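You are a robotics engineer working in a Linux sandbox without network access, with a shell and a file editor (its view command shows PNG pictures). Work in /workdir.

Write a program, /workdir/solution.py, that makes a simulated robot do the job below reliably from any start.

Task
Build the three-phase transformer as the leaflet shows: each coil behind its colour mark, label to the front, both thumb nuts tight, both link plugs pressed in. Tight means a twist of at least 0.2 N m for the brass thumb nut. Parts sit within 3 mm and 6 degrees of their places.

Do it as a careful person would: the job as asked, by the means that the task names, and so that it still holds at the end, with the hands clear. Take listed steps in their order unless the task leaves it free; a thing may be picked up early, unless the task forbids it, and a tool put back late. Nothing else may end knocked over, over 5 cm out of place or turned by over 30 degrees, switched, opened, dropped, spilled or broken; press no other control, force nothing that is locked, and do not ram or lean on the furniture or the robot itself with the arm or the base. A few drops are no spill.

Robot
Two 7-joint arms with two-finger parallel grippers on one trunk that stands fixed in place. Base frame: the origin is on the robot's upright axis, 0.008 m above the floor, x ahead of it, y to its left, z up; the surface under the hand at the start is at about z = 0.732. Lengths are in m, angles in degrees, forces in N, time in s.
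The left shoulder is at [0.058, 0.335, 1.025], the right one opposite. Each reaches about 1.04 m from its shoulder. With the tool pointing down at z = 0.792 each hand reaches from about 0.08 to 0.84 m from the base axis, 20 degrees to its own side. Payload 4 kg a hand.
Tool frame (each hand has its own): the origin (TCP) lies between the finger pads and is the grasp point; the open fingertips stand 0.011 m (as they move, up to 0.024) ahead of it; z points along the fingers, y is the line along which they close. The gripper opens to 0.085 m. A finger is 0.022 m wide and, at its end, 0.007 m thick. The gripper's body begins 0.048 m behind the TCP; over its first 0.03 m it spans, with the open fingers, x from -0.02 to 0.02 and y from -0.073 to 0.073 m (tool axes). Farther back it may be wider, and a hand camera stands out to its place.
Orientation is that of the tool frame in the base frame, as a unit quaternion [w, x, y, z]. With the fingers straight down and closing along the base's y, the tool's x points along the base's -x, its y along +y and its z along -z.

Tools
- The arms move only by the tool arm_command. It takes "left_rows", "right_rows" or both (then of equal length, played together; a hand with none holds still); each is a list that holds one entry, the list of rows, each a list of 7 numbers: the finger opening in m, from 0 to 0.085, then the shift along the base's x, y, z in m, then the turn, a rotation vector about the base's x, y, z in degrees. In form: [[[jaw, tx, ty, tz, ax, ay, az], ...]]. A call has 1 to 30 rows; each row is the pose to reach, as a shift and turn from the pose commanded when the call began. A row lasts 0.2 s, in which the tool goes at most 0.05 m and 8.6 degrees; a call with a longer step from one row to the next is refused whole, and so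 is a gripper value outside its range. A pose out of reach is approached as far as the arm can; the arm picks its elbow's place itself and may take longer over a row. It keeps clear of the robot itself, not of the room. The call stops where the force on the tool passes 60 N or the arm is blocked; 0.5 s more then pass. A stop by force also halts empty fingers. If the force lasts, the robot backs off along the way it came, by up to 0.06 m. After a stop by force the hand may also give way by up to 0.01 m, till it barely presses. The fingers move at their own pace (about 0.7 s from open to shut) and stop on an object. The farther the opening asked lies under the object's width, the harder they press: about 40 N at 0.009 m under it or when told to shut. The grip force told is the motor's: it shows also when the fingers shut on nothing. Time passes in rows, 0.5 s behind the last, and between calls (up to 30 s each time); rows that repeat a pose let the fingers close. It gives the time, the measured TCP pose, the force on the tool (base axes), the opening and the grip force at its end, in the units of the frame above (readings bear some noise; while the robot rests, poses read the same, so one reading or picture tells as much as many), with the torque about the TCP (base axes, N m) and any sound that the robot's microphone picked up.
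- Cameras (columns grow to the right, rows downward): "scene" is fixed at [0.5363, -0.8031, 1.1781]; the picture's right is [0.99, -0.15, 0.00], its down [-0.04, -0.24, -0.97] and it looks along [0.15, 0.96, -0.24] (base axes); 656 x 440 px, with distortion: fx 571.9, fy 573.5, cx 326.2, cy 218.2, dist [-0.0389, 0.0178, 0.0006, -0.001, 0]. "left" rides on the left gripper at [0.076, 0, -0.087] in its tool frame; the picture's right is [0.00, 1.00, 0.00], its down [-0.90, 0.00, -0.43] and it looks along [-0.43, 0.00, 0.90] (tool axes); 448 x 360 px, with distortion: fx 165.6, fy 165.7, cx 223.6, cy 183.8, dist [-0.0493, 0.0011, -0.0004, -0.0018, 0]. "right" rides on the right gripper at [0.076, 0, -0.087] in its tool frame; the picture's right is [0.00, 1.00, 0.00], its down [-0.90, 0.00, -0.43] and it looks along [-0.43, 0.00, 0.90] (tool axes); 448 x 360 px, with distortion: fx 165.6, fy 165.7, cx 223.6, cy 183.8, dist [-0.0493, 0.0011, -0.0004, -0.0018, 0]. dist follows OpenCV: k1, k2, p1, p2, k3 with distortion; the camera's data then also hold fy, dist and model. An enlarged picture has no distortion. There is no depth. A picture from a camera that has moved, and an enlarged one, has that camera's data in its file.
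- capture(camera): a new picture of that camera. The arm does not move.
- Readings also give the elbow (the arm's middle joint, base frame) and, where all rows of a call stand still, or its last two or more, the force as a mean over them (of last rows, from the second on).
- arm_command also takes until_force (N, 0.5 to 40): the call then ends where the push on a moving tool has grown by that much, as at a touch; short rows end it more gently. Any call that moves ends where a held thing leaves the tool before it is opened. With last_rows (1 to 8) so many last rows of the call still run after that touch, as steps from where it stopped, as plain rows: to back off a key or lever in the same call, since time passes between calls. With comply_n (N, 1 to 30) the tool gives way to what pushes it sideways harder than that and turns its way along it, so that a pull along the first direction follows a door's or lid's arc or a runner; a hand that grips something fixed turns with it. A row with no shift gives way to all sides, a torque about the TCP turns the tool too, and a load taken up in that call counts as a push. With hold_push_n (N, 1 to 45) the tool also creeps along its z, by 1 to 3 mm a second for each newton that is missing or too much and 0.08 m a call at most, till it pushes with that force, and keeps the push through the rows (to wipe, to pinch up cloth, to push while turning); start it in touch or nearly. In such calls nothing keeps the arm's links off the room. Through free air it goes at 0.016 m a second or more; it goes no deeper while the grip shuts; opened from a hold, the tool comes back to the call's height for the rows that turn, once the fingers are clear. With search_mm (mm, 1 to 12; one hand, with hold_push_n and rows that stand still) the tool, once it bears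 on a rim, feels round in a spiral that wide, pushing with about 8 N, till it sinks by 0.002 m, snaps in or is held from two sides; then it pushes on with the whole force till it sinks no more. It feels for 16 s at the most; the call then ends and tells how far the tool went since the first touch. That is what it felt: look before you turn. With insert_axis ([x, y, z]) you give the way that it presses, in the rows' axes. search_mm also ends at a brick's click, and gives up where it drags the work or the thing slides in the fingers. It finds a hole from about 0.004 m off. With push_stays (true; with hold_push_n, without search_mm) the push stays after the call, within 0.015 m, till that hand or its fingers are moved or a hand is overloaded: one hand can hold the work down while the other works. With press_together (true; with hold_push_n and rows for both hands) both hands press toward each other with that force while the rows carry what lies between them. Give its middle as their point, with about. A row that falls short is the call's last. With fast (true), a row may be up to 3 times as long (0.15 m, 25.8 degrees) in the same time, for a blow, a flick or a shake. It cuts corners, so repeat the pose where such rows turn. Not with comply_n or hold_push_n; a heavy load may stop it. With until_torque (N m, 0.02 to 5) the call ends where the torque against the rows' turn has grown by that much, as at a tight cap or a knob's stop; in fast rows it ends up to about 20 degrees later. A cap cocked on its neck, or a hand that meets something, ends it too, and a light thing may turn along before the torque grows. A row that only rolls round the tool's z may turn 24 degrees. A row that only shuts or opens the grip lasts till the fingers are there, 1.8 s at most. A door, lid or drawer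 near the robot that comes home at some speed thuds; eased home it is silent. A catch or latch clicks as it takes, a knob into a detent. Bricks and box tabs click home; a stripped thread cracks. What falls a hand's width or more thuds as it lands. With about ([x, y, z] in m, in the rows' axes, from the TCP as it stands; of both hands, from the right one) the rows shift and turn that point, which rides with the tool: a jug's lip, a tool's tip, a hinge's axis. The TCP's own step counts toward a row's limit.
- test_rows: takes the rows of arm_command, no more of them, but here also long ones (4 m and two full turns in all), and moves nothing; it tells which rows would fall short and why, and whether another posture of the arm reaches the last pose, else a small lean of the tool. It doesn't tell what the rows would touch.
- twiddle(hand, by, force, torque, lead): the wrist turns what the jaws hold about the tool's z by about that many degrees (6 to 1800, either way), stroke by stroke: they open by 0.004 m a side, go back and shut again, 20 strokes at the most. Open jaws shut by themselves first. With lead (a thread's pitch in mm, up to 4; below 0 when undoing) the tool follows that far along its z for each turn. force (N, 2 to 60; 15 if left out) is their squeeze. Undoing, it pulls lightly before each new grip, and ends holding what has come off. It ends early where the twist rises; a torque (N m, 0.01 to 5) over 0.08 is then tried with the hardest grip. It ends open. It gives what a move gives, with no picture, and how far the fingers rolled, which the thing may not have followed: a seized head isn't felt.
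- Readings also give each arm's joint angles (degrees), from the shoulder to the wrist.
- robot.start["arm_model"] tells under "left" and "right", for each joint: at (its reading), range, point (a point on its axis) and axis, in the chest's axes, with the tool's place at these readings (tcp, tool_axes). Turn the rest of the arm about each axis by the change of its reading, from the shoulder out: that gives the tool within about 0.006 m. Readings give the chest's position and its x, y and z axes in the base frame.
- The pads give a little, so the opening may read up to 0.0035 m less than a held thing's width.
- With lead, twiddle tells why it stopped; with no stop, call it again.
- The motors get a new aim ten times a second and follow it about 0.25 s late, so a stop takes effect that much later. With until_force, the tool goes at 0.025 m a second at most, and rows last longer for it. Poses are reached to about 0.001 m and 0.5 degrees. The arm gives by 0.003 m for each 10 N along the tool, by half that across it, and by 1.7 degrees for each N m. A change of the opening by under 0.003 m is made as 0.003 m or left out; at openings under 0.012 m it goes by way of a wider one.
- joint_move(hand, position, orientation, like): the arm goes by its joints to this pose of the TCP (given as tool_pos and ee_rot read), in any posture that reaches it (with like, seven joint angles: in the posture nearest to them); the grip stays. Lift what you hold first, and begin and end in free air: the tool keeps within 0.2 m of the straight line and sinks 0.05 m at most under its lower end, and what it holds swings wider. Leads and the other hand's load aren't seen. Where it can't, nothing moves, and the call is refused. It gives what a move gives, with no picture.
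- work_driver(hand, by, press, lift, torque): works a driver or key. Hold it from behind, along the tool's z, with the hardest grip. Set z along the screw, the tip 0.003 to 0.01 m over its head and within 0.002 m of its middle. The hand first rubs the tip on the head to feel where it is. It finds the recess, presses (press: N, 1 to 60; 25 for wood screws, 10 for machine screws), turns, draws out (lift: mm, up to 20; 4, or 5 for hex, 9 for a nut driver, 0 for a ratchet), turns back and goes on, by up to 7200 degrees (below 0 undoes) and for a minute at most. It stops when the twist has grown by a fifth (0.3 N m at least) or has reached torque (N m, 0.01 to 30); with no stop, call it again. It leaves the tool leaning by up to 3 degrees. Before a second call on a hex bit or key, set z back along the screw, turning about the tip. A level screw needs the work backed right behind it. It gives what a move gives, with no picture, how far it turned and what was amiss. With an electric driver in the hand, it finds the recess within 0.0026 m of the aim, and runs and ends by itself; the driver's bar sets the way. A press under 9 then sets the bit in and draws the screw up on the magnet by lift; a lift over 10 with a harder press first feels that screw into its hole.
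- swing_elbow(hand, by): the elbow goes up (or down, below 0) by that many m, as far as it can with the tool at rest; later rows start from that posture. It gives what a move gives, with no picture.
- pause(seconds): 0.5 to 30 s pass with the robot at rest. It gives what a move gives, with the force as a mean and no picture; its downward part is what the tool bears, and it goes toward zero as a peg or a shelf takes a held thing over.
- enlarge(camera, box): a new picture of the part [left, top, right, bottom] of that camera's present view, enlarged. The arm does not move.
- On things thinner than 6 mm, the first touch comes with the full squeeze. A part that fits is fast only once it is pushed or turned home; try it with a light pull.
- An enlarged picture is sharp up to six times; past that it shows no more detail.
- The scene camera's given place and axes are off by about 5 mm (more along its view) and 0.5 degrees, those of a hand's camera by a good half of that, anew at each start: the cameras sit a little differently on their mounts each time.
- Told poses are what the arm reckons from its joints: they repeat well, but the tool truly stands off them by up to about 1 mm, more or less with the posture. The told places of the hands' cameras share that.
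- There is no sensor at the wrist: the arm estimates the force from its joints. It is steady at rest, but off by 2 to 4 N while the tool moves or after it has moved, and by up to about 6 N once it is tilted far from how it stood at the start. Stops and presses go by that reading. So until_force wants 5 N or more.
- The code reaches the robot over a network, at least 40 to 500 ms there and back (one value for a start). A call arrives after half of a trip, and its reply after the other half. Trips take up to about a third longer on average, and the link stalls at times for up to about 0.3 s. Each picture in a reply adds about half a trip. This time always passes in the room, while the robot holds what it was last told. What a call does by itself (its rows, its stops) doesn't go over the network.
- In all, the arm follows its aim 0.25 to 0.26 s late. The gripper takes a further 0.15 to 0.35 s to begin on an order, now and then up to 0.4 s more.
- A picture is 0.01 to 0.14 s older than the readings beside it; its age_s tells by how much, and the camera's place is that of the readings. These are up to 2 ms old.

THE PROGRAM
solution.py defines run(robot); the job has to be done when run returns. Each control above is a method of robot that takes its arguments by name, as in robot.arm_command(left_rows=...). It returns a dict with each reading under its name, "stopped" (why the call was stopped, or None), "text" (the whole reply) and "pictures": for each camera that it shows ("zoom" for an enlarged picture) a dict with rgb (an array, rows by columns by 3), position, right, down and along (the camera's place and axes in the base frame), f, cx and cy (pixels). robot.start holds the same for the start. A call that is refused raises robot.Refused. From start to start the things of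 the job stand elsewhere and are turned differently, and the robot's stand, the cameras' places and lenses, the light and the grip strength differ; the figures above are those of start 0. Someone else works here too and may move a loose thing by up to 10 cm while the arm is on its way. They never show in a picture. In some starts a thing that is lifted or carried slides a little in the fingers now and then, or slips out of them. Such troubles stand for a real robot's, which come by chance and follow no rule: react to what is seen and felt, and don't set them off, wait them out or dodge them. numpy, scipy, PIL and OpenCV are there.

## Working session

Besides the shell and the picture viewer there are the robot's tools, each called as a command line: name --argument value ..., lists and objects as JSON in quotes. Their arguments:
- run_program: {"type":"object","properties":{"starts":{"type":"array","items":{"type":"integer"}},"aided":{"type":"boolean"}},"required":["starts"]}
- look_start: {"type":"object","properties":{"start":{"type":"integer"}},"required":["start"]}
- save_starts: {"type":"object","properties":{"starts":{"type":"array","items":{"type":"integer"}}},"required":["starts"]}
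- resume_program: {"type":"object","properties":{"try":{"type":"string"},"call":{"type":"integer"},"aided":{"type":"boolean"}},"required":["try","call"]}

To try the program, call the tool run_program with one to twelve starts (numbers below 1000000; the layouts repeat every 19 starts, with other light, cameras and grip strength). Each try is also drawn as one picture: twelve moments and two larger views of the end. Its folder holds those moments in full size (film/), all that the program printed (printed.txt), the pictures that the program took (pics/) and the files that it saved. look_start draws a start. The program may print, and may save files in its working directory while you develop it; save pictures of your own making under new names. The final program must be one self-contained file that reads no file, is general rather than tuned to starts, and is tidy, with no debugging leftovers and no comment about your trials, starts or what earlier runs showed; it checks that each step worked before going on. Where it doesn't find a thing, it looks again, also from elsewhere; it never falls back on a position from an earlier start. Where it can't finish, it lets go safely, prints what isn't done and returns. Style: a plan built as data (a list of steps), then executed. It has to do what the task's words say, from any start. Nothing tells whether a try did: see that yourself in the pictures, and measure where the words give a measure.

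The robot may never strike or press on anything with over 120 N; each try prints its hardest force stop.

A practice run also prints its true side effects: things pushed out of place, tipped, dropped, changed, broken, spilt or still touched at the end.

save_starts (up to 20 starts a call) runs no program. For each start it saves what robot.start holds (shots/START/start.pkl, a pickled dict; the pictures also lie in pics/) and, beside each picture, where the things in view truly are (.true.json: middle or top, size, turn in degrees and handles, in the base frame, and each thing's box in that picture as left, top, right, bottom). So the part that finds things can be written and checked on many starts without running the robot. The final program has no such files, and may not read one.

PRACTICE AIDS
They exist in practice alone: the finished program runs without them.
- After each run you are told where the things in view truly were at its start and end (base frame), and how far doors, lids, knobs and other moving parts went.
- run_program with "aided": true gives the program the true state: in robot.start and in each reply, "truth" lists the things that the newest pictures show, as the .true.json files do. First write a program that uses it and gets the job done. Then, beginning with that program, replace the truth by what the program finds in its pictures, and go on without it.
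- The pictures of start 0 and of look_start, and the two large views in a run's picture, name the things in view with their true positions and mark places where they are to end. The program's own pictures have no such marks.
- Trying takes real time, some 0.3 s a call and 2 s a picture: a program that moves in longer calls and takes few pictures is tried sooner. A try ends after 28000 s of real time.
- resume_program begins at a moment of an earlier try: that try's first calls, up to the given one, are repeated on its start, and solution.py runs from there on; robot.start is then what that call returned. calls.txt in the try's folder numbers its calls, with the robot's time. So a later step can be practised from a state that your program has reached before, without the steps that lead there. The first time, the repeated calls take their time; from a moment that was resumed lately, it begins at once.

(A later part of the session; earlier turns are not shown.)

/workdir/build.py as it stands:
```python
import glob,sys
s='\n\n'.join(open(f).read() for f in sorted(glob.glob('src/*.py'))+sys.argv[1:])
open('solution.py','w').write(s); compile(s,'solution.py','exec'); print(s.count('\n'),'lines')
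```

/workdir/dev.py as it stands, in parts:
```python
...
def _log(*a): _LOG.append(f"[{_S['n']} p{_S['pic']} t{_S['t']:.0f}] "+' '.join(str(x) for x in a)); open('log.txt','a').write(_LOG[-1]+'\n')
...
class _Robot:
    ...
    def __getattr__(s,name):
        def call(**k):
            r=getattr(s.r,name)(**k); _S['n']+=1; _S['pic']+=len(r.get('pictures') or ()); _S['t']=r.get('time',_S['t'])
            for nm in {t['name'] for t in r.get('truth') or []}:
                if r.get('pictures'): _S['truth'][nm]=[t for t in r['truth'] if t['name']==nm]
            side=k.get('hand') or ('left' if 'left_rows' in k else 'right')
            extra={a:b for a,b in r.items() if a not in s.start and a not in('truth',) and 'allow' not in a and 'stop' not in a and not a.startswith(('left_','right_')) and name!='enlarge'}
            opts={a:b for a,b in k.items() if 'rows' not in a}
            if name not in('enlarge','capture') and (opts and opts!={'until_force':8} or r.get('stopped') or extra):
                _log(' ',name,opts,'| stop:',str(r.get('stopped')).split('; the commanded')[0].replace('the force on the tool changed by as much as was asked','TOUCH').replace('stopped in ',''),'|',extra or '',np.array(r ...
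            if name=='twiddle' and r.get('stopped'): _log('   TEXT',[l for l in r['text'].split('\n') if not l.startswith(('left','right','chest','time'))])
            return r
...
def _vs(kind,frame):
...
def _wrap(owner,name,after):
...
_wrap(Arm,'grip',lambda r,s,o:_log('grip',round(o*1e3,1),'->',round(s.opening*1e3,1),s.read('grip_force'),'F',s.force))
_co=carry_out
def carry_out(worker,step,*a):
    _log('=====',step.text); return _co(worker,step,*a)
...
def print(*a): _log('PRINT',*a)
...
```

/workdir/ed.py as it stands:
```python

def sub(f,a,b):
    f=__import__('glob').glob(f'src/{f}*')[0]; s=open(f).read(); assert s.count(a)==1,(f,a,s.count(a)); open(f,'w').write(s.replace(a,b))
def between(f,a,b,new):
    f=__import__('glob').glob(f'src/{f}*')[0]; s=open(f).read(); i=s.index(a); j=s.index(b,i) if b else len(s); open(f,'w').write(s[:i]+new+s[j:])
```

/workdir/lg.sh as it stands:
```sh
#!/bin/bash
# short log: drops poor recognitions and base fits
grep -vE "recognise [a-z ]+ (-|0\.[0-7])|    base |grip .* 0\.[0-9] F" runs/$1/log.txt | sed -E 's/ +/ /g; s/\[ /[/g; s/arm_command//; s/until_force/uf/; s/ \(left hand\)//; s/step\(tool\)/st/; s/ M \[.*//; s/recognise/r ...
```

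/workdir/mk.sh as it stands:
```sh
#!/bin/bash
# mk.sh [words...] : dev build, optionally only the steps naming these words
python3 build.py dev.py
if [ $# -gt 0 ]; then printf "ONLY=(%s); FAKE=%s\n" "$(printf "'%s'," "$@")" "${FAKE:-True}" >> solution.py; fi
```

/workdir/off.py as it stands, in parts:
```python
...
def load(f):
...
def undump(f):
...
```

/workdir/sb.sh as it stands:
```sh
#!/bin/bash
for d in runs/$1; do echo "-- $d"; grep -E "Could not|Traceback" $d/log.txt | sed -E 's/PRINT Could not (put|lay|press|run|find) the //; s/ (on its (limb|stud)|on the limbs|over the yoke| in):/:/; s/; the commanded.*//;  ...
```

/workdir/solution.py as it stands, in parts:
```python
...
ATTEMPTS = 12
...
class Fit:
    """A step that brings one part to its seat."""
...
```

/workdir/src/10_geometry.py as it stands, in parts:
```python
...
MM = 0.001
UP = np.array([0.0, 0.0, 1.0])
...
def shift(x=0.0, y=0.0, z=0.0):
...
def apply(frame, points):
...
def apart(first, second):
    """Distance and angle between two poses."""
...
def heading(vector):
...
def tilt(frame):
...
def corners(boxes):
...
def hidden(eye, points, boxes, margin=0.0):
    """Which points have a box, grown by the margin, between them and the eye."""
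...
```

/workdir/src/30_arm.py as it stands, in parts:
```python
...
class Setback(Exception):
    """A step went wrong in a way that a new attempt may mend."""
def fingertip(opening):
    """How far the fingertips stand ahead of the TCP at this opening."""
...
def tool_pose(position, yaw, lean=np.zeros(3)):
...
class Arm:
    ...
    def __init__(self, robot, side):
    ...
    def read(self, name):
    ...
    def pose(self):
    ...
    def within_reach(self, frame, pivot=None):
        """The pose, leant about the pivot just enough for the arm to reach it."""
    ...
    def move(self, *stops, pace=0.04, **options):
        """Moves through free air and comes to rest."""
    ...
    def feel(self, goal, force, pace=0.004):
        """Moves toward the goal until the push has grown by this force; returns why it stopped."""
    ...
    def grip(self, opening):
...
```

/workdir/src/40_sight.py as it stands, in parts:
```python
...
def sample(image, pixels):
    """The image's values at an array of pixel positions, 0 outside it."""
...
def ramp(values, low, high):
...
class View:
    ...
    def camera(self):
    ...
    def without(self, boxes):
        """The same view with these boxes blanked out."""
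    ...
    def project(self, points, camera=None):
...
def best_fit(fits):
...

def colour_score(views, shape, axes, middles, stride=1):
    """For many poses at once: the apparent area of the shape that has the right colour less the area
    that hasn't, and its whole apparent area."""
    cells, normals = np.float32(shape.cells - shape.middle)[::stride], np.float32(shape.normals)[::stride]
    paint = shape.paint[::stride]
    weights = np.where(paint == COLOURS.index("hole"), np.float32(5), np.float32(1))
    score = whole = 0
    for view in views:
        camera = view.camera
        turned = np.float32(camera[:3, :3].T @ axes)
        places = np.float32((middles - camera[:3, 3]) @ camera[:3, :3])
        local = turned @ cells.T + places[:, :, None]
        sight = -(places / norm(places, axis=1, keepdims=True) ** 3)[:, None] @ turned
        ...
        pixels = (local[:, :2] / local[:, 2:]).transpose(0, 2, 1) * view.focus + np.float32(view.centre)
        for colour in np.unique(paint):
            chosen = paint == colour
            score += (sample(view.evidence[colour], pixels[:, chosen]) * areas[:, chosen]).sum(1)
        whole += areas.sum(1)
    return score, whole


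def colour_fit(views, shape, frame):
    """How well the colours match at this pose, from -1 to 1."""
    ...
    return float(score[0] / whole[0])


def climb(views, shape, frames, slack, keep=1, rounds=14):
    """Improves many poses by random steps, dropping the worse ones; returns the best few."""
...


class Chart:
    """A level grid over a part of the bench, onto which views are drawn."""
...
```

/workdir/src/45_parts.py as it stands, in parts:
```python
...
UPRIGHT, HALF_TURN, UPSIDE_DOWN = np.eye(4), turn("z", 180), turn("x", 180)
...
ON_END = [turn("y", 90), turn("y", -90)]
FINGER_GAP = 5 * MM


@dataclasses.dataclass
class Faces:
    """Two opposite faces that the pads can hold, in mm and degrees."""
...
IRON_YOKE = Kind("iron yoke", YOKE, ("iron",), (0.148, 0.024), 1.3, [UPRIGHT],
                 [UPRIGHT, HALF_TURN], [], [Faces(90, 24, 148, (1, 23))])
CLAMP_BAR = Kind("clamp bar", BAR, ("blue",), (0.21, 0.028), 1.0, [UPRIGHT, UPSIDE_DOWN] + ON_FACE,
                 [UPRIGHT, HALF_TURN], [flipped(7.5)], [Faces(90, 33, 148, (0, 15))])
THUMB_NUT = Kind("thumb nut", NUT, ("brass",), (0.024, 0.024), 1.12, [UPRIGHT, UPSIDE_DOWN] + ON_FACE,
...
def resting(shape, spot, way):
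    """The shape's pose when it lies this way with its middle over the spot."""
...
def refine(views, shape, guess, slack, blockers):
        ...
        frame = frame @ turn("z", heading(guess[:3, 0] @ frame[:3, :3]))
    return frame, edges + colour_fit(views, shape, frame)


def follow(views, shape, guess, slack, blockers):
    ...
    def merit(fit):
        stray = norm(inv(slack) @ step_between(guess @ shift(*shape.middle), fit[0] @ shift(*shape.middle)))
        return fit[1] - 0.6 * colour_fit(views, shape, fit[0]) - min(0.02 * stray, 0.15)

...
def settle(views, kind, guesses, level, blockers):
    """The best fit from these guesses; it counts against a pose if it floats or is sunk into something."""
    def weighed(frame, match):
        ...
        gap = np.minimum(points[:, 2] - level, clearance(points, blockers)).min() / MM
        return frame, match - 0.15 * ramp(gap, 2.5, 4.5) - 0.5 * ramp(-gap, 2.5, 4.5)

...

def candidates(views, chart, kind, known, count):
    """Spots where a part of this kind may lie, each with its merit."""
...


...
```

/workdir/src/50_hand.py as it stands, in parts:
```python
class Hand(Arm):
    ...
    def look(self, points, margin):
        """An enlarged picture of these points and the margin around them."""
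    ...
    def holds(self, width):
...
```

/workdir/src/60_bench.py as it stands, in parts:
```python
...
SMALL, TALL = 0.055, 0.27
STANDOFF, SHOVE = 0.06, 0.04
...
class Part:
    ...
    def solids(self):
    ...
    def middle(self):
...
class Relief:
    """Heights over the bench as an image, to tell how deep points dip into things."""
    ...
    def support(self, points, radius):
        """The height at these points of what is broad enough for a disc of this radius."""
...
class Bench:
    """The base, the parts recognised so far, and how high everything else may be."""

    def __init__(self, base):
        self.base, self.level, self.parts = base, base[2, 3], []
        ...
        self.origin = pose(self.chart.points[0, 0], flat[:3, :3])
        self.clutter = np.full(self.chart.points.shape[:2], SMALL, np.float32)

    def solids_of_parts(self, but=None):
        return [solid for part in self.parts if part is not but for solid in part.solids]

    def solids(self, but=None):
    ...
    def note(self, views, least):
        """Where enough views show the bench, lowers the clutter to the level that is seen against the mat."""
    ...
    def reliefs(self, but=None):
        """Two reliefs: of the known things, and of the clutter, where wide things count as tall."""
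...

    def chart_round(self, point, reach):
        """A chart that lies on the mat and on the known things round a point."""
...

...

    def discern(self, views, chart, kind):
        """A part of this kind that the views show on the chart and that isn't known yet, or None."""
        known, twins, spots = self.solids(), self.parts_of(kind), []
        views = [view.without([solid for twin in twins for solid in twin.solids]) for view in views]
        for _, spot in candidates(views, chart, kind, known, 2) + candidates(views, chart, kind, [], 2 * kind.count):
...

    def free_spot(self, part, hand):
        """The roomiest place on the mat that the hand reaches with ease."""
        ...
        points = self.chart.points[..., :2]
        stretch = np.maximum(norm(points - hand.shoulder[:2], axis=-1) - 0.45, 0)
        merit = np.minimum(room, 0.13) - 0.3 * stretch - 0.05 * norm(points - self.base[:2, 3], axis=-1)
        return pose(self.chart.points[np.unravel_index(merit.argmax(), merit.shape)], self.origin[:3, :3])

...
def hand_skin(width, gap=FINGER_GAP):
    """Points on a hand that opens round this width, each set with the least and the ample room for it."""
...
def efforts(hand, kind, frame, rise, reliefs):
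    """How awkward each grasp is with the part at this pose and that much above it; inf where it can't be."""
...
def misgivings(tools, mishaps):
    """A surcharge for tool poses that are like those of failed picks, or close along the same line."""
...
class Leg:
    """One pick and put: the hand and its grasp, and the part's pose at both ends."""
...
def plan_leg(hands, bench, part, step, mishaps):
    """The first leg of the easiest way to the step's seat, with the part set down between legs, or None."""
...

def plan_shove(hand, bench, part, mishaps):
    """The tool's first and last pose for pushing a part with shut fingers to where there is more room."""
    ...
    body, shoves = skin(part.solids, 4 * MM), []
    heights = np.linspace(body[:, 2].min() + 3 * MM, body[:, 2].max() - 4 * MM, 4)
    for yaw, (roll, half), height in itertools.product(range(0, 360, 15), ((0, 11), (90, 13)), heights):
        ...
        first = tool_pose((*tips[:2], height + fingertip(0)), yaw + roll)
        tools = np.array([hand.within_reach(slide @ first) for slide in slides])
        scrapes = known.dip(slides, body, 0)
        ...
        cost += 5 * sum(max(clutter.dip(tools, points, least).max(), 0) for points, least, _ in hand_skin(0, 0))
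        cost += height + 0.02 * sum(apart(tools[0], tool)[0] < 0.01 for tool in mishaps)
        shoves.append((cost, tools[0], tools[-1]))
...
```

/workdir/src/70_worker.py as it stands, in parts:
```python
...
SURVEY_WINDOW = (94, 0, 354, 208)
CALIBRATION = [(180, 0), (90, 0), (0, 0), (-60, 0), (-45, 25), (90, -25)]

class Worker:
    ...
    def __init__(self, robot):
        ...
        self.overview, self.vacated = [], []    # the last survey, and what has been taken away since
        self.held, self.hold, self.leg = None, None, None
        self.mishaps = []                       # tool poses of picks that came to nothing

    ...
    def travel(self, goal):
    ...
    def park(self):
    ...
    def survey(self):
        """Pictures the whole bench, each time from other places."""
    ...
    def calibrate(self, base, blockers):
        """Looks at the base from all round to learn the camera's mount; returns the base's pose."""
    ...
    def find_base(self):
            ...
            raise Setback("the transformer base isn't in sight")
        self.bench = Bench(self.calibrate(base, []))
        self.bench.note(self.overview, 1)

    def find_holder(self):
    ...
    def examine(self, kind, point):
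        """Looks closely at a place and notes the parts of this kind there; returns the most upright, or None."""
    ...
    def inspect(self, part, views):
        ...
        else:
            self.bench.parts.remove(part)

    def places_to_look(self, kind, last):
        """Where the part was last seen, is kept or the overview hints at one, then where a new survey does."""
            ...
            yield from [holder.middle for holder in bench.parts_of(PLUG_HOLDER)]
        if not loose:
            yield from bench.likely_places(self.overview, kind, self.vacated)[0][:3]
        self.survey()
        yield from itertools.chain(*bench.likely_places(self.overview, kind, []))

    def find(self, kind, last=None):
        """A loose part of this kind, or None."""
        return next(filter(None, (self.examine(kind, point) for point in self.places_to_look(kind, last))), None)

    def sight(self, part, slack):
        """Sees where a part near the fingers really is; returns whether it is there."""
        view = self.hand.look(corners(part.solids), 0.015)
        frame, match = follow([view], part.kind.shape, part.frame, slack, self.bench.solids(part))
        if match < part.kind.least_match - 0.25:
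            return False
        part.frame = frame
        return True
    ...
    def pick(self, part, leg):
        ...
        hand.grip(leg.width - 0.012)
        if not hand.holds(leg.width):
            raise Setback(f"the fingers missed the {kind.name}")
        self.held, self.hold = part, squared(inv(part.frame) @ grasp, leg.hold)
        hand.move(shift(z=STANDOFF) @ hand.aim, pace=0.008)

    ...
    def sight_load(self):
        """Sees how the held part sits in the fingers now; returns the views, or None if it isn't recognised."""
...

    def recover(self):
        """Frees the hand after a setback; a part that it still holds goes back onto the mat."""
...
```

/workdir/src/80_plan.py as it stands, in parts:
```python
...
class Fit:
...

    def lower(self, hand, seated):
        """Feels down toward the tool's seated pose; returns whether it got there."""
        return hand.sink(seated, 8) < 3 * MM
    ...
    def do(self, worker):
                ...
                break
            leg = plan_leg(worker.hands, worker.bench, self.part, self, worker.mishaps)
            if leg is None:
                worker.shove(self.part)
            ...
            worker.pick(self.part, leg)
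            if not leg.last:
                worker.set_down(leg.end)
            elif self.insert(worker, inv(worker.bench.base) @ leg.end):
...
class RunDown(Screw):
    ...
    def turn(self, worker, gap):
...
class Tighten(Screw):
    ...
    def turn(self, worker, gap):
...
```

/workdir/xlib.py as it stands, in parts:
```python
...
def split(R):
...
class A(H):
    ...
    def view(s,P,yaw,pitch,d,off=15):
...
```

```bash
cd /workdir && cp -r src src_v2 && python3 - <<'EOF'
from ed import *
# A: cells behind known things hardly count against a pose
sub('40','''def colour_score(views, shape, axes, middles, stride=1):
    """For many poses at once: the apparent area of the shape that has the right colour less the area
    that hasn't, and its whole apparent area."""''','''def colour_score(views, shape, axes, middles, stride=1, blockers=()):
    """For many poses at once: the apparent area of the shape that has the right colour less the area
    that hasn't, and its whole apparent area. What the blockers hide counts only a little against it."""''')
sub('40','''        for colour in np.unique(paint):
            chosen = paint == colour
            score += (sample(view.evidence[colour], pixels[:, chosen]) * areas[:, chosen]).sum(1)
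''','''        least = np.float32(0.8) * hidden(camera[:3, 3], middles[0] + cells @ axes[0].T, blockers, -MM) - 1
        for colour in np.unique(paint):
            chosen = paint == colour
            evidence = np.maximum(sample(view.evidence[colour], pixels[:, chosen]), least[chosen])
            score += (evidence * areas[:, chosen]).sum(1)
''')
between('40','def colour_fit(','def climb(','''def colour_fit(views, shape, frame, blockers=()):
    """How well the colours match at this pose, from -1 to 1."""
    score, whole = colour_score(views, shape, frame[None, :3, :3], apply(frame, shape.middle)[None], 1, blockers)
    return float(score[0] / whole[0])


''')
sub('45','return frame, edges + colour_fit(views, shape, frame)','return frame, edges + colour_fit(views, shape, frame, blockers)')
sub('45','0.6 * colour_fit(views, shape, fit[0])','0.6 * colour_fit(views, shape, fit[0], blockers)')
# B
sub('45','match - 0.15 * ramp(gap, 2.5, 4.5) - 0.5','match - 0.15 * ramp(gap, 2.5, 4.5) - 0.3 * ramp(gap, 12, 20) - 0.5')
# E
sub('45','[Faces(90, 24, 148, (1, 23))]','[Faces(90, 24, 148, (1, 23), aside=HANDS_APART / 2)]')
sub('45','[Faces(90, 33, 148, (0, 15))]','[Faces(90, 33, 148, (0, 15), aside=HANDS_APART / 2)]')
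sub('45','FINGER_GAP = 5 * MM\n','FINGER_GAP = 5 * MM\nHANDS_APART = 46        # mm, when both hold one long part\n')
sub('45','def candidates(views,','''def shows_sheets(view, yoke):
    """Whether the yoke's top shows the edges of its sheets, which lie 2 mm apart."""
    along, across = np.meshgrid(np.arange(-48, 48, 0.5), np.arange(-8, 8, 0.25))
    points = apply(yoke, np.dstack([along, across, np.full_like(along, 24)]) * MM)
    top = sample(np.float32(view.rgb).mean(2), view.project(points)).reshape(len(points), 8, -1).mean(2) + 1
    wave = np.hanning(len(top)) * np.exp(1j * np.pi * across[:, 0]) * 4 / len(top)
    return np.percentile(np.abs(wave @ (top / top.mean(0) - 1)), 70) > 0.009


def candidates(views,''')
sub('60','def plan_shove(','''def plan_pass(hands, bench, part, roll, mishaps):
    """A leg that rolls a long part by this angle: it is taken off its middle, with room for the other hand."""
    shape, (holds, widths, _) = part.kind.shape, part.kind.grasps
    costs = np.array([efforts(hand, part.kind, part.frame, STANDOFF, bench.reliefs(part)) + 4 * index
                      for index, hand in enumerate(hands)]) + misgivings(part.frame @ holds, mishaps)
    tips, palms = ((holds @ shift(z=ahead))[:, 0, 3] / MM for ahead in (0.02, -0.05))
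    costs[:, np.minimum(abs(tips), np.sign(tips) * palms) < HANDS_APART / 2 - 1] = np.inf
    if not np.isfinite(costs.min()):
        return None
    giver, grasp = np.unravel_index(costs.argmin(), costs.shape)
    lay = min((way @ side for way in (UPRIGHT, HALF_TURN) for side in (UPRIGHT, UPSIDE_DOWN)),
              key=lambda lay: apart(bench.base @ lay, part.frame)[1])
    end = resting(shape, bench.free_spot(part, hands[1 - giver]), turn("x", roll) @ lay)
    return Leg(hands[giver], holds[grasp], widths[grasp], part.frame, end, False)


def plan_shove(''')
# D
between('60','    heights = np.linspace(body[:, 2].min()','        tools = np.array([hand.within_reach(slide','''    top, fingers = body[:, 2].max(), hand_skin(0, 0)[0][0]
    heights = np.linspace(body[:, 2].min() + 3 * MM, top - 4 * MM, 4)
    for yaw, roll, lean, height in itertools.product(range(0, 360, 15), (0, 90), (0, -0.4, 0.4), heights):
        way = turn("z", yaw)[:3, 0]
        slides = np.array([pose(length * way) for length in np.linspace(0, SHOVE, 10)])
        first = tool_pose((*part.middle[:2], height), yaw + roll, lean * bench.base[:3, 0]) @ shift(z=-fingertip(0))
        low = [point @ way for point in apply(first, fingers) if point[2] < top]
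        first = pose(((body @ way).min() - max(low) - 3 * MM) * way) @ first
''')
sub('60','cost += height + 0.02','cost += height + 0.01 * abs(lean) + 0.02')
# C
sub('60','''        self.clutter = np.full(self.chart.points.shape[:2], SMALL, np.float32)
''','''        self.clutter = np.full(self.chart.points.shape[:2], SMALL, np.float32)
        self.note(views, 1)
        self.first_clutter = self.clutter.copy()
        self.lookalikes = []    # what was taken for a part and turned out to be none
''')
sub('60','    def __init__(self, base):','    def __init__(self, base, views):')
sub('70','''        self.bench = Bench(self.calibrate(base, []))
        self.bench.note(self.overview, 1)
''','''        self.bench = Bench(self.calibrate(base, []), self.overview)
''')
between('60','    def chart_round(','    def discern(','''    def disown(self, part):
        self.parts.remove(part)
        self.lookalikes.append(part)

    def chart_round(self, point, reach):
        """A chart that lies on the mat and on the known things round a point, but not far below it."""
        chart = Chart(shift(*point[:2], self.level), (-reach, reach), (-reach, reach))
        chart.points[..., 2] = np.maximum(self.level + self.reliefs()[0].support(chart.points, 0.01), point[2] - 0.03)
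        return chart

    def likely_places(self, views, kind, vacated, searched):
        """Where far views hint at a part of this kind; first come lone, new things near the base."""
        crowded = cv2.blur(np.float32(self.clutter > 0), (70, 70))
        old = cv2.blur(np.float32(self.first_clutter > 0), (5, 5))
        unlikely, places = Relief(self.origin, Chart.CELL, crowded + old), []
        searches = [(self.chart, self.solids() + vacated, 40, 0.0)]
        searches += [(self.chart_round(apply(self.base, (0, 0, height)), 0.13), [], 6, 1.3) for height in (0, 0.11)]
        for chart, known, count, doubt in searches:
            for merit, spot in candidates(views, chart, kind, known, count):
                point = apply(spot, kind.shape.middle * UP)
                places.append((doubt - merit + unlikely.support(point[None], 0)[0] + apart(spot, self.base)[0]
                               + sum(norm(point - other) < 0.025 for other in searched), point))
        return [point for _, point in sorted(places, key=lambda place: place[0])]

''')
sub('60','''        views = [view.without([solid for twin in twins for solid in twin.solids]) for view in views]''','''        twins += [other for other in self.lookalikes if other.kind is kind]
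        views = [view.without([solid for twin in twins for solid in twin.solids]) for view in views]''')
sub('60','''        stretch = np.maximum(norm(points - hand.shoulder[:2], axis=-1) - 0.45, 0)
''','''        stretch = np.maximum(abs(norm(points - hand.shoulder[:2], axis=-1) - 0.42) - 0.04, 0)
''')
sub('70','''        else:
            self.bench.parts.remove(part)
''','''        else:
            self.bench.disown(part)
''')
between('70','        if not loose:\n','    def sight(self','''        if not loose:
            yield from bench.likely_places(self.overview, kind, self.vacated, self.searched)[:3]
        self.survey()
        yield from bench.likely_places(self.overview, kind, [], self.searched)[:8]

    def find(self, kind, last=None):
        """A loose part of this kind, or None."""
        for point in self.places_to_look(kind, last):
            if part := self.examine(kind, point):
                self.searched = []
                return part
            self.searched.append(point)
        self.bench.lookalikes = []
        return None

''')
sub('70','''        self.held, self.hold, self.leg = None, None, None
''','''        self.searched = []                      # where the part now sought wasn't
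        self.held, self.hold, self.leg = None, None, None
''')
sub('70','''        if not hand.holds(leg.width):
            raise Setback(f"the fingers missed''','''        if not hand.holds(leg.width):
            if hand.opening < leg.width:
                self.bench.disown(part)
            raise Setback(f"the fingers missed''')
sub('70','    def recover(self):','''    def hand_over(self, end):
        """Passes the held part to the other hand, which can set it down at this pose."""
        giver, part, width, back = self.hand, self.held, self.leg.width, shift(z=-0.08)
        taker = next(hand for hand in self.hands if hand is not giver)
        tips = apply(end, part.kind.shape.middle - (np.copysign(HANDS_APART / 2 * MM, self.hold[0, 3]), 0, 0))
        tips[2] = self.bench.level + 3 * MM
        hold = inv(end) @ tool_pose(tips, heading((end @ self.hold)[:3, 0])) @ shift(z=-fingertip(width))
        meeting = max((pose(MEETING_PLACE) @ turn("x", roll) @ inv(pose(axes=hold[:3, :3]))
                       for roll in range(0, 360, 45)),
                      key=lambda frame: -sum((frame @ each)[:3, 2] @ (0, hand.outward, 1)
                                             for hand, each in ((giver, self.hold), (taker, hold))))
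        self.travel(meeting @ self.hold)
        self.sight_load()
        self.hand, self.held, taker.jaw = taker, None, width + 3 * FINGER_GAP
        with contextlib.suppress(Setback):
            taker.move(part.frame @ hold @ back)
            if not taker.feel(part.frame @ hold, 10):
                taker.grip(width - 0.012)
        keeper, self.hand = (taker, giver) if taker.holds(width) else (giver, taker)
        self.hand.grip(width + 3 * FINGER_GAP)
        with contextlib.suppress(Setback):
            self.hand.move(self.hand.aim @ back, pace=0.015)
            self.park()
        self.hand, self.held, self.hold = keeper, part, inv(part.frame) @ keeper.pose
        if keeper is giver:
            raise Setback(f"the other hand missed the {part.kind.name}")
        self.leg = Leg(taker, hold, width, end, end, False)

    def recover(self):''')
sub('70','CALIBRATION = ','MEETING_PLACE = (0.46, 0.0, 0.92)\nCALIBRATION = ')
sub('80','''            leg = plan_leg(worker.hands, worker.bench, self.part, self, worker.mishaps)
''','''            if roll := self.roll_needed(worker.hand):
                leg = plan_pass(worker.hands, worker.bench, self.part, roll, worker.mishaps)
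            else:
                leg = plan_leg(worker.hands, worker.bench, self.part, self, worker.mishaps)
''')
sub('80','''            if not leg.last:
''','''            if roll:
                worker.hand_over(leg.end)
            if not leg.last:
''')
sub('80','''    def lower(self, hand, seated):
        """Feels down''','''    def roll_needed(self, hand):
        """How far a long part has to be rolled over before it can be fitted."""
        if self.kind is IRON_YOKE:
            return 0 if shows_sheets(hand.look(self.part.middle, 0.02), self.part.frame) else 90
        return 180 if self.kind is CLAMP_BAR and tilt(self.part.frame) > 120 else 0

    def lower(self, hand, seated):
        """Feels down''')
EOF
grep -hE "uf.: 15|until_force.: 15" runs/024_start201/log.txt | sed -E 's/.*\| +\[/[/' | cut -c1-140 | head -14
```

```text
[580.  462.  865.2] F [0.1, -1.9, -3.1] M [0.22, 0.21, 0.04] w 0.0501 46.3
[580.3 462.1 866.3] F [0.0, -1.7, -2.9] M [0.21, 0.23, -0.01] w 0.0501 46.3
[592.5 401.3 866.4] F [0.6, -1.6, -1.6] M [0.31, 0.23, -0.1] w 0.0512 50.7
[592.5 401.3 866.7] F [0.5, -1.6, -1.8] M [0.32, 0.21, -0.09] w 0.0512 50.2
[606.2 340.8 865.5] F [-0.2, -1.7, -3.0] M [0.25, 0.09, -0.08] w 0.0501 49.1
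[605.7 340.6 865.8] F [-0.2, -1.8, -2.8] M [0.29, -0.02, -0.04] w 0.0501 49.1
[592.6 402.3 859.4] F [-0.4, -1.4, -5.7] M [0.25, 0.01, -0.11] w 0.0241 50.6
[592.9 402.2 859.5] F [-0.3, -1.5, -5.4] M [0.27, -0.05, -0.13] w 0.0241 51.1
[593.1 402.4 888.1] F [0.3, -2.1, -0.5] M [0.28, 0.22, -0.04] w 0.0328 50.6
[593.2 402.  890.8] F [0.6, -1.7, -1.5] M [0.28, 0.19, -0.12] w 0.0328 50.8
[593.2 402.1 891.3] F [0.5, -1.6, -1.4] M [0.25, 0.16, -0.12] w 0.0328 50.7
[571. 498. 902.] F [0.0, -2.0, 0.0] M [0.29, 0.11, 0.02] w 0.0255 50.7
[571.6 499.  903.1] F [-0.2, -2.7, -0.5] M [0.37, 0.13, 0.02] w 0.0255 51.1
[612.  306.4 903.1] F [-0.1, -1.5, 0.2] M [0.22, 0.09, -0.04] w 0.0255 50.5
```

```bash
cd /workdir && python3 - <<'EOF'
from ed import *
sub('70','heading((end @ self.hold)[:3, 0])','heading(self.hold[0, 0] * end[:3, 0])')
sub('70','(0.46, 0.0, 0.92)','(0.46, 0.0, 0.99)')
between('60','    def likely_places(','    def discern(','''    def likely_places(self, views, kind, chart, known, searched):
        """Where far views hint at a part of this kind on a chart; first come lone, new things near the base."""
        crowded = cv2.blur(np.float32(self.clutter > 0), (70, 70))
        unlikely = Relief(self.origin, Chart.CELL, crowded + cv2.blur(np.float32(self.first_clutter > 0), (5, 5)) / 2)

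        def doubt(candidate):
            merit, spot = candidate
            visits = sum(norm((spot[:3, 3] - point)[:2]) < 0.025 for point in searched)
            return unlikely.support(spot[None, :3, 3], 0)[0] + apart(spot, self.base)[0] + visits - merit

        spots = sorted(candidates(views, chart, kind, known, 30), key=doubt)
        return [apply(spot, kind.shape.middle * UP) for _, spot in spots]

''')
between('70','        if not loose:\n','    def find(self','''        if not loose:
            yield from bench.likely_places(self.overview, kind, bench.chart, bench.solids() + self.vacated,
                                           self.searched)[:3]
        self.survey()
        on_base, on_top = (bench.chart_round(apply(bench.base, height * UP), 0.13) for height in (0, 0.11))
        for chart, count in ((bench.chart, 2), (on_base, 2), (on_top, 1), (bench.chart, 3)):
            known = bench.solids() if chart is bench.chart else []
            yield from bench.likely_places(self.overview, kind, chart, known, self.searched)[:count]

''')
EOF
python3 - <<'EOF'
import re
s=open('/workdir/dev.py').read()
if 'joints.txt' not in s:
    s=s.replace("            if name=='twiddle' and","            if side+'_joint angles' in r and name!='enlarge': open('joints.txt','a').write(f\"{_S['n']} {name} {side} {r[side+'_joint angles']} {r[side+'_tool_pos']}\\n\")\n            if name=='twiddle' and")
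    s=s.replace("and name!='enlarge'}","and name!='enlarge' and a!='every row is in reach'}")
    s=s.replace("_co=carry_out\n","""_wrap(Arm,'untwist',lambda r,s:_log('UNTWIST',s.side,s.read('joint angles')))
_wrap(Bench,'disown',lambda r,s,p:_log('DISOWN',p.kind.name,_vs(p.kind,p.frame)))
_wrap(globals(),'plan_pass',lambda r,h,b,p,roll,m:_log('PASS',roll,r and (r.hand.side,r.hold[:3,3]*1e3,r.end[:3,3]*1e3)))
_wrap(globals(),'settle',lambda r,views,kind,*a:len(views)>2 and _log('inspect',kind.name,f'{r[1]:.2f}',_vs(kind,r[0])))
_wrap(Worker,'examine',lambda r,s,k,p:r is None and _log('nothing at',p*1e3))
_pc=np.percentile
def _a(r,view,yoke):
    along, across = np.meshgrid(np.arange(-48, 48, 0.5), np.arange(-8, 8, 0.25))
    top = sample(np.float32(view.rgb).mean(2), view.project(apply(yoke, np.dstack([along, across, np.full_like(along, 24)]) * MM))).reshape(64, 8, -1).mean(2) + 1
    _log('sheets',r,np.abs(np.hanning(64) * np.exp(1j * np.pi * across[:, 0]) / 16 @ (top / top.mean(0) - 1))*1e3)
_wrap(globals(),'shows_sheets',_a)
_co=carry_out
""")
    open('/workdir/dev.py','w').write(s)
EOF
cat > t14.py <<'EOF'
from off import *
from multiprocessing import Pool
def f(n):
    d=pickle.load(open(n,'rb'))
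    if len(d['views'])!=4: return
    d=undump(n); K=d['K']; call=int(n.split('_')[-2])
    rs=[pickle.load(open(g,'rb'))['result'] for g in glob.glob(n.rsplit('/',1)[0]+f'/rec_{call-4:04d}_*')]
    rs=[r for r in rs if apart(r[0],d['guess'])[0]<.04]
    if not rs: return
    g=best_fit(rs)
    r=settle(d['views'],K,[g[0]@m for m in [UPRIGHT]+K.similar],min(c[2] for c in corners(d['blockers'])),d['blockers'])
    m=apply(r[0],K.shape.middle); ts=[t for nm,l in d['truth'].items() if nm.endswith(K.name) for t in l]
    e=min([norm(m-t['centre']) for t in ts],default=9)
    return K.name,e<.008,round(r[1],2),n[5:].replace('/fol','').rsplit('_',1)[0]
cv2.setNumThreads(1)
fs=sorted(glob.glob('runs/02[4-7]_*/fol_*.pkl')+glob.glob('runs/019_*/fol_*.pkl'))
with Pool() as p: R=[r for r in p.map(f,fs) if r]
for k in sorted({r[0] for r in R}):
    for ok in (True,False):
        L=sorted((r[2],r[3]) for r in R if r[0]==k and r[1]==ok)
        if L: print(k,ok,len(L),[(float(a),b) for a,b in (L[:4] if ok else L[-5:])])
EOF
nproc; time OMP_NUM_THREADS=1 timeout 560 python3 t14.py
```

```text
2
real	9m20.014s
user	0m0.499s
sys	0m0.137s
```

```bash
cd /workdir && pkill -f t14.py; python3 - <<'EOF'
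s=open('t14.py').read()
s=s.replace("with Pool() as p: R=[r for r in p.map(f,fs) if r]","""import os,collections
fs=[n for n in fs if os.path.getsize(n)>1.7e6]; cnt=collections.Counter(); R=[]
for n in fs:
    k=pickle.load(open(n,'rb'))['kind']; cnt[n.split('/')[1],k]+=1
    if cnt[n.split('/')[1],k]<=(8 if k=='thumb nut' else 2) and (r:=f(n)): R.append(r)""")
open('t14.py','w').write(s)
EOF
time timeout 560 python3 t14.py
```

```text
clamp bar True 6 [(1.57, '027_start4_0364'), (1.68, '027_start2_0341'), (1.72, '027_start4_0378'), (1.8, '027_start12_0594')]
green coil True 9 [(0.98, '027_start16_0186'), (1.15, '027_start2_0161'), (1.2, '027_start13_0100'), (1.3, '027_start16_0208')]
green coil False 1 [(1.54, '027_start1_0179')]
iron yoke True 4 [(1.5, '024_start202_0110'), (1.66, '027_start12_0542'), (1.75, '027_start9_0260'), (1.8, '027_start13_0258')]
link plug True 24 [(1.49, '024_start208_0309'), (1.51, '019_start7_0368'), (1.51, '027_start13_0440'), (1.53, '027_start13_0428')]
link plug False 6 [(1.47, '027_start12_1397'), (1.62, '027_start4_1038'), (1.65, '027_start4_1048'), (1.74, '027_start12_1378'), (1.75, '027_start6_0423')]
plug holder False 1 [(1.18, '024_start205_0320')]
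red coil True 15 [(1.16, '024_start213_0167'), (1.33, '027_start13_0183'), (1.43, '027_start9_0181'), (1.46, '027_start2_0258')]
thumb nut True 17 [(1.33, '026_start213_0033'), (1.36, '027_start2_0440'), (1.37, '026_start213_0056'), (1.38, '024_start213_0441')]
thumb nut False 20 [(1.6, '027_start12_1270'), (1.62, '027_start4_0879'), (1.64, '027_start12_1248'), (1.66, '027_start13_0357'), (1.68, '027_start4_0855')]
yellow coil True 11 [(1.2, '024_start213_0046'), (1.21, '027_start2_0047'), (1.27, '024_start213_0060'), (1.45, '027_start1_0067')]
real	9m1.583s
user	14m47.357s
sys	0m3.691s
```

```bash
cd /workdir && python3 -c "
from ed import *
sub('70','if match > part.kind.least_match - 0.3:','if match > part.kind.least_match - 0.12:')" && ./mk.sh yoke && cat >> solution.py <<'EOF'
_rn=Fit.roll_needed; _seen=set()
def _roll(s,h):
    r=_rn(s,h)
    if s.text in _seen: return r
    _seen.add(s.text); return 90 if s.kind is IRON_YOKE else 180
Fit.roll_needed=_roll; ATTEMPTS=4
EOF
```

```text
2056 lines
```

run_program --starts '[201,0,10,3]' --aided true

```text
start 201: the program ran to its end; ended at 339 s after 209 calls; force stops 0; side effects: none; picture: runs/030_start201/film.png
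truly, at the start (base frame, m): yellow coil middle [0.56, 0.621, 0.761], turned -79.0 degrees; green coil middle [0.675, 0.613, 0.761], turned 135.0 degrees; red coil middle [0.374, 0.526, 0.761], turned -81.0 degrees; iron yoke middle [0.481, 0.761, 0.747], turned 158.0 degrees; clamp bar middle [0.723, 0.367, 0.742], turned -93.0 degrees; brass thumb nut middle [0.667, 0.257, 0.743], turned -171.0 degrees; link plug middle [0.587, 0.218, 0.749], turned -78.0 degrees; brass thumb nut middle [0.767, 0.223, 0.743], turned -48.0 degrees; link plug middle [0.611, 0.217, 0.761], turned -78.0 degrees; transformer base middle [0.573, 0.398, 0.802], turned -78.0 degrees; burnt coil middle [0.785, -0.667, 0.752], turned -70.0 degrees
truly, at the end (base frame, m): yellow coil middle [0.56, 0.621, 0.761], turned -79.0 degrees; green coil middle [0.675, 0.613, 0.761], turned 135.0 degrees; red coil middle [0.374, 0.526, 0.761], turned -81.0 degrees; iron yoke middle [0.593, 0.402, 0.841], turned 102.0 degrees; clamp bar middle [0.593, 0.402, 0.85], turned -78.0 degrees; brass thumb nut middle [0.667, 0.257, 0.743], turned -171.0 degrees; link plug middle [0.587, 0.218, 0.749], turned -78.0 degrees; brass thumb nut middle [0.767, 0.223, 0.743], turned -48.0 degrees; link plug middle [0.611, 0.217, 0.761], turned -78.0 degrees; transformer base middle [0.573, 0.398, 0.802], turned -78.0 degrees
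[209 p55 t339] PRINT The transformer is built. | setbacks 1 real 311

start 0: the program ran to its end; ended at 601 s after 372 calls; force stops 0; side effects: none; picture: runs/030_start0/film.png
truly, at the start (base frame, m): yellow coil middle [0.697, 0.554, 0.758], turned -66.0 degrees; green coil middle [0.857, 0.495, 0.758], turned -74.0 degrees; red coil middle [0.524, 0.407, 0.758], turned -92.0 degrees; iron yoke middle [0.635, 0.615, 0.744], turned 14.0 degrees; clamp bar middle [0.696, 0.732, 0.74], turned -168.0 degrees; brass thumb nut middle [0.834, 0.241, 0.74], turned -91.0 degrees; link plug middle [0.714, 0.174, 0.747], turned 113.0 degrees; brass thumb nut middle [0.796, 0.143, 0.74], turned -116.0 degrees; link plug middle [0.744, 0.187, 0.759], turned -78.0 degrees; green terminal block middle [0.709, 0.064, 0.747], turned -72.0 degrees; green practice plug middle [0.189, 0.733, 0.739], turned 12.0 degrees; orange plug-in relay middle [0.723, 0.0, 0.753], turned -84.0 degrees
truly, at the end (base frame, m): yellow coil middle [0.697, 0.554, 0.758], turned -66.0 degrees; green coil middle [0.857, 0.495, 0.758], turned -74.0 degrees; red coil middle [0.524, 0.407, 0.758], turned -92.0 degrees; iron yoke middle [0.725, 0.372, 0.839], turned -78.0 degrees; clamp bar middle [0.725, 0.373, 0.848], turned -78.0 degrees; brass thumb nut middle [0.834, 0.241, 0.74], turned -91.0 degrees; link plug middle [0.714, 0.174, 0.747], turned 113.0 degrees; brass thumb nut middle [0.796, 0.143, 0.74], turned -116.0 degrees; link plug middle [0.744, 0.187, 0.759], turned -78.0 degrees; green practice plug middle [0.189, 0.733, 0.739], turned 12.0 degrees
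[368 p85 t601] PRINT The transformer is built. | setbacks 3 real 496

start 10: the program ran to its end; ended at 291 s after 168 calls; force stops 0; side effects: none; picture: runs/030_start10/film.png
truly, at the start (base frame, m): yellow coil middle [0.76, 0.231, 0.776], turned -94.0 degrees; green coil middle [0.843, 0.172, 0.776], turned -106.0 degrees; red coil middle [0.522, 0.184, 0.776], turned -102.0 degrees; iron yoke middle [0.508, 0.043, 0.762], turned 113.0 degrees; clamp bar middle [0.834, 0.011, 0.757], turned -120.0 degrees; brass thumb nut middle [0.714, -0.1, 0.758], turned 178.0 degrees; link plug middle [0.589, -0.093, 0.776], turned -104.0 degrees; brass thumb nut middle [0.753, -0.148, 0.758], turned -76.0 degrees; link plug middle [0.672, -0.115, 0.758], turned -100.0 degrees; orange plug-in relay middle [0.536, -0.264, 0.77], turned -110.0 degrees; green terminal block middle [0.552, -0.2, 0.765], turned -98.0 degrees; blue plug-in relay middle [0.521, -0.327, 0.77], turned -96.0 degrees; blue plug-in relay middle [0.606, -0.282, 0.77], turned -99.0 degrees; orange terminal block middle [0.622, -0.218, 0.765], turned -111.0 degrees; orange plug-in relay middle [0.591, -0.344, 0.77], turned -114.0 degrees; fuse cartridge middle [0.692, -0.237, 0.775], turned -104.0 degrees
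truly, at the end (base frame, m): yellow coil middle [0.76, 0.231, 0.776], turned -94.0 degrees; green coil middle [0.843, 0.172, 0.776], turned -106.0 degrees; red coil middle [0.522, 0.184, 0.776], turned -102.0 degrees; iron yoke middle [0.702, 0.069, 0.856], turned 76.0 degrees; clamp bar middle [0.701, 0.07, 0.866], turned -104.0 degrees; brass thumb nut middle [0.714, -0.1, 0.758], turned 178.0 degrees; link plug middle [0.589, -0.093, 0.776], turned -104.0 degrees; brass thumb nut middle [0.753, -0.148, 0.758], turned -76.0 degrees; link plug middle [0.672, -0.115, 0.758], turned -100.0 degrees; green practice plug middle [0.376, 0.628, 0.756], turned -14.0 degrees; blue plug-in relay middle [0.521, -0.327, 0.77], turned -96.0 degrees; orange plug-in relay middle [0.591, -0.344, 0.77], turned -114.0 degrees; orange plug-in relay middle [0.536, -0.264, 0.77], turned -110.0 degrees; blue plug-in relay middle [0.606, -0.282, 0.77], turned -99.0 degrees; fuse cartridge middle [0.662, -0.361, 0.775], turned -104.0 degrees
[168 p47 t291] PRINT The transformer is built. | setbacks 1 real 255

start 3: the program ran to its end; ended at 266 s after 203 calls; force stops 0; side effects: tf yoke is still touched; picture: runs/030_start3/film.png
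truly, at the start (base frame, m): yellow coil middle [0.68, 0.32, 0.766], turned -101.0 degrees; green coil middle [0.639, 0.484, 0.766], turned 3.0 degrees; red coil middle [0.549, 0.434, 0.766], turned -65.0 degrees; iron yoke middle [0.512, 0.597, 0.752], turned -158.0 degrees; clamp bar middle [0.752, 0.317, 0.748], turned -90.0 degrees; brass thumb nut middle [0.685, 0.175, 0.748], turned -46.0 degrees; link plug middle [0.505, 0.029, 0.767], turned -89.0 degrees; brass thumb nut middle [0.7, 0.037, 0.748], turned -115.0 degrees; link plug middle [0.555, 0.03, 0.767], turned -89.0 degrees; green terminal block middle [0.497, -0.084, 0.755], turned -83.0 degrees; orange plug-in relay middle [0.498, -0.15, 0.761], turned -95.0 degrees; orange terminal block middle [0.569, -0.083, 0.755], turned -96.0 degrees; blue plug-in relay middle [0.499, -0.214, 0.761], turned -81.0 degrees; blue plug-in relay middle [0.57, -0.149, 0.761], turned -84.0 degrees; transformer base middle [0.552, 0.215, 0.808], turned -89.0 degrees; fuse cartridge middle [0.642, -0.084, 0.765], turned -89.0 degrees
truly, at the end (base frame, m): yellow coil middle [0.68, 0.32, 0.766], turned -101.0 degrees; green coil middle [0.639, 0.484, 0.766], turned 3.0 degrees; red coil middle [0.549, 0.434, 0.766], turned -65.0 degrees; iron yoke middle [0.351, 0.084, 0.868], turned -88.0 degrees; clamp bar middle [0.752, 0.317, 0.748], turned -90.0 degrees; brass thumb nut middle [0.685, 0.175, 0.748], turned -46.0 degrees; link plug middle [0.505, 0.029, 0.767], turned -89.0 degrees; brass thumb nut middle [0.7, 0.037, 0.748], turned -115.0 degrees; link plug middle [0.555, 0.03, 0.767], turned -89.0 degrees; blue plug-in relay middle [0.499, -0.214, 0.761], turned -81.0 degrees; transformer base middle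 [0.552, 0.215, 0.808], turned -89.0 degrees; orange plug-in relay middle [0.498, -0.15, 0.761], turned -95.0 degrees; green terminal block middle [0.497, -0.084, 0.755], turned -83.0 degrees; orange plug-in relay middle [0.571, -0.213, 0.761], turned -99.0 degrees; blue plug-in relay middle [0.57, -0.149, 0.761], turned -84.0 degrees; orange terminal block middle [0.569, -0.083, 0.755], turned -96.0 degrees
[203 p34 t266] PRINT Not done: lay the yoke on the limbs; put the clamp bar over the yoke; skip; skip; skip; skip; skip; skip; skip; skip; skip; skip; skip | setbacks 8 real 238
```

```bash
cd /workdir && for r in 3 201 0 10; do echo "-- $r"; ./lg.sh 030_start$r 330 | grep -E "Could not|sheets|PASS|UNTWIST|test_rows|DISOWN|thud" | sed -E 's/\(1 is at the shoulder\)//g; s/\{\} \| stop: None \|//; s/PRINT Could not//; s/array//g; s/row [0-9, ]+\(row/(row/' | awk '{k=$0; gsub(/[-0-9. ]/,"",k)} k!=p{print} {p=k}' | cut -c1-210 | head -24; done
```

```text
-- 3
[45 p15 t52] sheets True [56.6 60.2 61.5 61.7 60.4 59.5 57.4 51.8]
[45 p15 t52] PASS 90 ('left', ([-23. , 0. , 26.8]), ([365.1, 23.8, 751.9]))
[82 p23 t122] sheets False [0.8 0.5 0.6 0.8 0.4 0.7 1. 1.3]
[82 p23 t122] PASS 90 ('left', ([-23. , 0. , 26.8]), ([363.1, 25.7, 751.9]))
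[99 p26 t153]  lay the yoke on the limbs: the other hand missed the iron yoke
[116 p31 t175] sheets False [0.7 0.7 0.5 0.8 1.3 0.4 0.3 1.4]
[116 p31 t175] PASS 90 ('left', ([23. , 0. , 26.8]), ([363.1, 25.7, 751.9]))
[131 p34 t203]  lay the yoke on the limbs: the other hand missed the iron yoke
[142 p34 t211] test_rows  {'left hand would fall short': '(row 18: the arm would meet the other arm; short by 0.013 m and 6.0 degrees; no clear posture reaches the last pose from here; it does with the tool tur
[143 p34 t215]  lay the yoke on the limbs: a move ended early (out of reach: (row 18: the arm would meet the other arm; short by 0.013 m and 6.0 degrees))
[154 p34 t225] test_rows  {'left hand would fall short': '(row 3: the arm would meet the other arm; short by 0.003 m and 0.0 degrees; no clear posture reaches the last pose from here; it does with the tool turn
[155 p34 t226]  lay the yoke on the limbs: a move ended early (out of reach: (row 4: the arm would meet the other arm; short by 0.016 m and 2.0 degrees))
[166 p34 t235] test_rows  {'left hand would fall short': '(row 3: the arm would meet the other arm; short by 0.012 m and 1.0 degrees; no clear posture reaches the last pose from here; it does with the tool turn
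[167 p34 t236]  take the hands clear: a move ended early (out of reach: (row 4: the arm would meet the other arm; short by 0.023 m and 2.0 degrees))
[178 p34 t245] test_rows  {'left hand would fall short': '(row 3: the arm would meet the other arm; short by 0.05 m and 3.0 degrees; no clear posture reaches the last pose from here; it does with the tool turne
[179 p34 t246]  take the hands clear: a move ended early (out of reach: (row 3: the arm would meet the other arm; short by 0.004 m and 0.0 degrees))
[190 p34 t255] test_rows  {'left hand would fall short': '(row 3: the arm would meet the other arm; short by 0.053 m and 2.0 degrees; no clear posture reaches the last pose from here; it does with the tool turn
[191 p34 t256]  take the hands clear: a move ended early (out of reach: (row 3: the arm would meet the other arm; short by 0.006 m and 0.0 degrees))
[202 p34 t265] test_rows  {'left hand would fall short': '(row 3: the arm would meet the other arm; short by 0.054 m and 2.0 degrees; no clear posture reaches the last pose from here; it does with the tool turn
[203 p34 t266]  take the hands clear: a move ended early (out of reach: (row 3: the arm would meet the other arm; short by 0.007 m and 0.0 degrees))
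-- 201
[45 p15 t48] sheets True [61.7 60.6 59.5 58. 55.3 51.5 47.8 45.7]
[45 p15 t48] PASS 90 ('left', ([-23. , 0. , 26.8]), ([460.3, -83.8, 745.2]))
[53 p16 t65] test_rows  {'left hand would fall short': '(row 11: joint 6 at its end ; short by 0.016 m and 1.0 degrees; no clear posture reaches the last pose from here; it does with the tool turned by [0.0, -1
[55 p16 t74]  lay the yoke on the limbs: a move ended early (out of reach: (row 15: joint 6 at its end ; short by 0.019 m and 1.0 degrees))
[71 p21 t94] sheets True [29.5 42.1 44.6 45.9 49.3 52.6 56.1 52.9]
[98 p31 t129] PASS 180 ('left', ([-23. , 0. , 26.7]), ([448.5, -86.3, 748.2]))
[183 p47 t301] UNTWIST left [-16.2 15.7 -7. 88.2 1.9 75.9 -1.1]
-- 0
[45 p15 t49] sheets True [95.9 59.3 60.7 62.7 61.4 57.1 53.3 74.7]
[45 p15 t49] PASS 90 ('left', ([-23. , 0. , 26.8]), ([595.3, -132.7, 744.4]))
[83 p23 t120] sheets False [1.5 0.3 0.2 0.4 0.5 0.1 0.7 1.5]
[83 p23 t120] PASS 90 ('left', ([23. , 0. , 26.8]), ([593.4, -133.1, 744.4]))
[97 p26 t147]  lay the yoke on the limbs: the other hand missed the iron yoke
[113 p31 t168] sheets False [0.1 0.9 0.7 0.2 0.7 0.3 0.4 0.4]
[113 p31 t168] PASS 90 ('left', ([-23. , 0. , 26.8]), ([593.4, -133.1, 744.4]))
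[117 p31 t182] UNTWIST left [-19.8 16.2 -11.8 88.1 3.2 75.9 -1.9]
[125 p32 t195] test_rows  {'left hand would fall short': '(row 13: the arm would meet the other arm; short by 0.02 m and 5.0 degrees; no clear posture reaches the last pose from here; it does with the tool turn
[126 p32 t199]  lay the yoke on the limbs: a move ended early (out of reach: (row 13: the arm would meet the other arm; short by 0.02 m and 5.0 degrees))
[151 p37 t225] sheets False [0.4 0.5 0.6 0.5 0.4 0.1 0.2 0.4]
[151 p37 t225] PASS 90 ('left', ([23. , 0. , 26.8]), ([593.4, -133.1, 744.4]))
[159 p38 t239] test_rows  {'left hand would fall short': '(row 13: the arm would meet the other arm; short by 0.004 m and 1.0 degrees; no clear posture reaches the last pose from here)'} 0.0 F None M None w Non
[160 p38 t242]  lay the yoke on the limbs: a move ended early (out of reach: (row 13: the arm would meet the other arm; short by 0.004 m and 1.0 degrees))
[185 p43 t270] sheets False [0.5 0.3 0.6 0.1 0.5 0.8 0.5 0.4]
[185 p43 t270] PASS 90 ('left', ([-23. , 0. , 26.8]), ([593.4, -133.1, 744.4]))
[223 p51 t340] sheets True [48. 47. 45.1 44.2 43.1 43.3 42.5 45.2]
[232 p52 t357] test_rows  {'left hand would fall short': '(row 26: joint 7 at its end ; short by 0.006 m and 81.0 degrees; another posture of the arm reaches the last pose)'} 0.0 F None M None w None None
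[234 p52 t364] UNTWIST left [-51.6 27.3 -63.1 86.9 24.6 80.8 -22.9]
[253 p61 t385] PASS 180 ('left', ([25.9, 0. , 27.7]), ([581.7, -135.7, 747.4]))
[301 p70 t480] UNTWIST left [-13.2 15.6 -3.1 88.3 1. 76. 0.1]
[349 p78 t572] test_rows  {'left hand would fall short': '(row 26: joint 7 at its end ; short by 0.006 m and 81.0 degrees; another posture of the arm reaches the last pose)'} 0.0 F None M None w None None
[351 p78 t579] UNTWIST left [-54.5 31.2 -71.3 86.7 29.6 83.4 -27.9]
-- 10
[3 p0 t3] test_rows  {'left hand would fall short': '(row 24: joint 6, 7 at its end ; short by 0.005 m and 144.0 degrees; another posture of the arm reaches the last pose)'} 0.0 F None M None w None None
[7 p0 t16] UNTWIST left [-33.9 18.3 -32. 87.7 10.1 76.7 -9.4]
[49 p15 t64] sheets True [61.2 59.9 57.4 54.1 51.6 47.6 45.3 43.4]
[49 p15 t64] PASS 90 ('left', ([-23. , 0. , 26.8]), ([448. , -77.8, 761.6]))
[57 p16 t79] test_rows  {'left hand would fall short': '(row 15: joint 6 at its end ; short by 0.007 m and 4.0 degrees; no clear posture reaches the last pose from here; it does with the tool turned by [-11.0, 
[58 p16 t85]  lay the yoke on the limbs: a move ended early (out of reach: (row 15: joint 6 at its end ; short by 0.007 m and 4.0 degrees))
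[74 p21 t107] sheets True [56.4 56. 53.4 50.4 47.8 45.3 42.7 40.2]
[101 p31 t145] PASS 180 None
[125 p36 t200] test_rows  {'right hand would fall short': '(row 13: joint 7 at its end ; short by 0.001 m and 117.0 degrees; another posture of the arm reaches the last pose)'} 0.0 F None M None w None None
[129 p36 t214] UNTWIST right [1.4 15.9 16.7 88.3 -4.8 76.7 5.7]
[136 p38 t226] test_rows  {'right hand would fall short': '(row 15: joint 7 at its end ; short by 0.002 m and 126.0 degrees; another posture of the arm reaches the last pose)'} 0.0 F None M None w None None
[140 p38 t244] UNTWIST right [-8. 15.6 4.1 88.3 -1.4 76.2 2.2]
```

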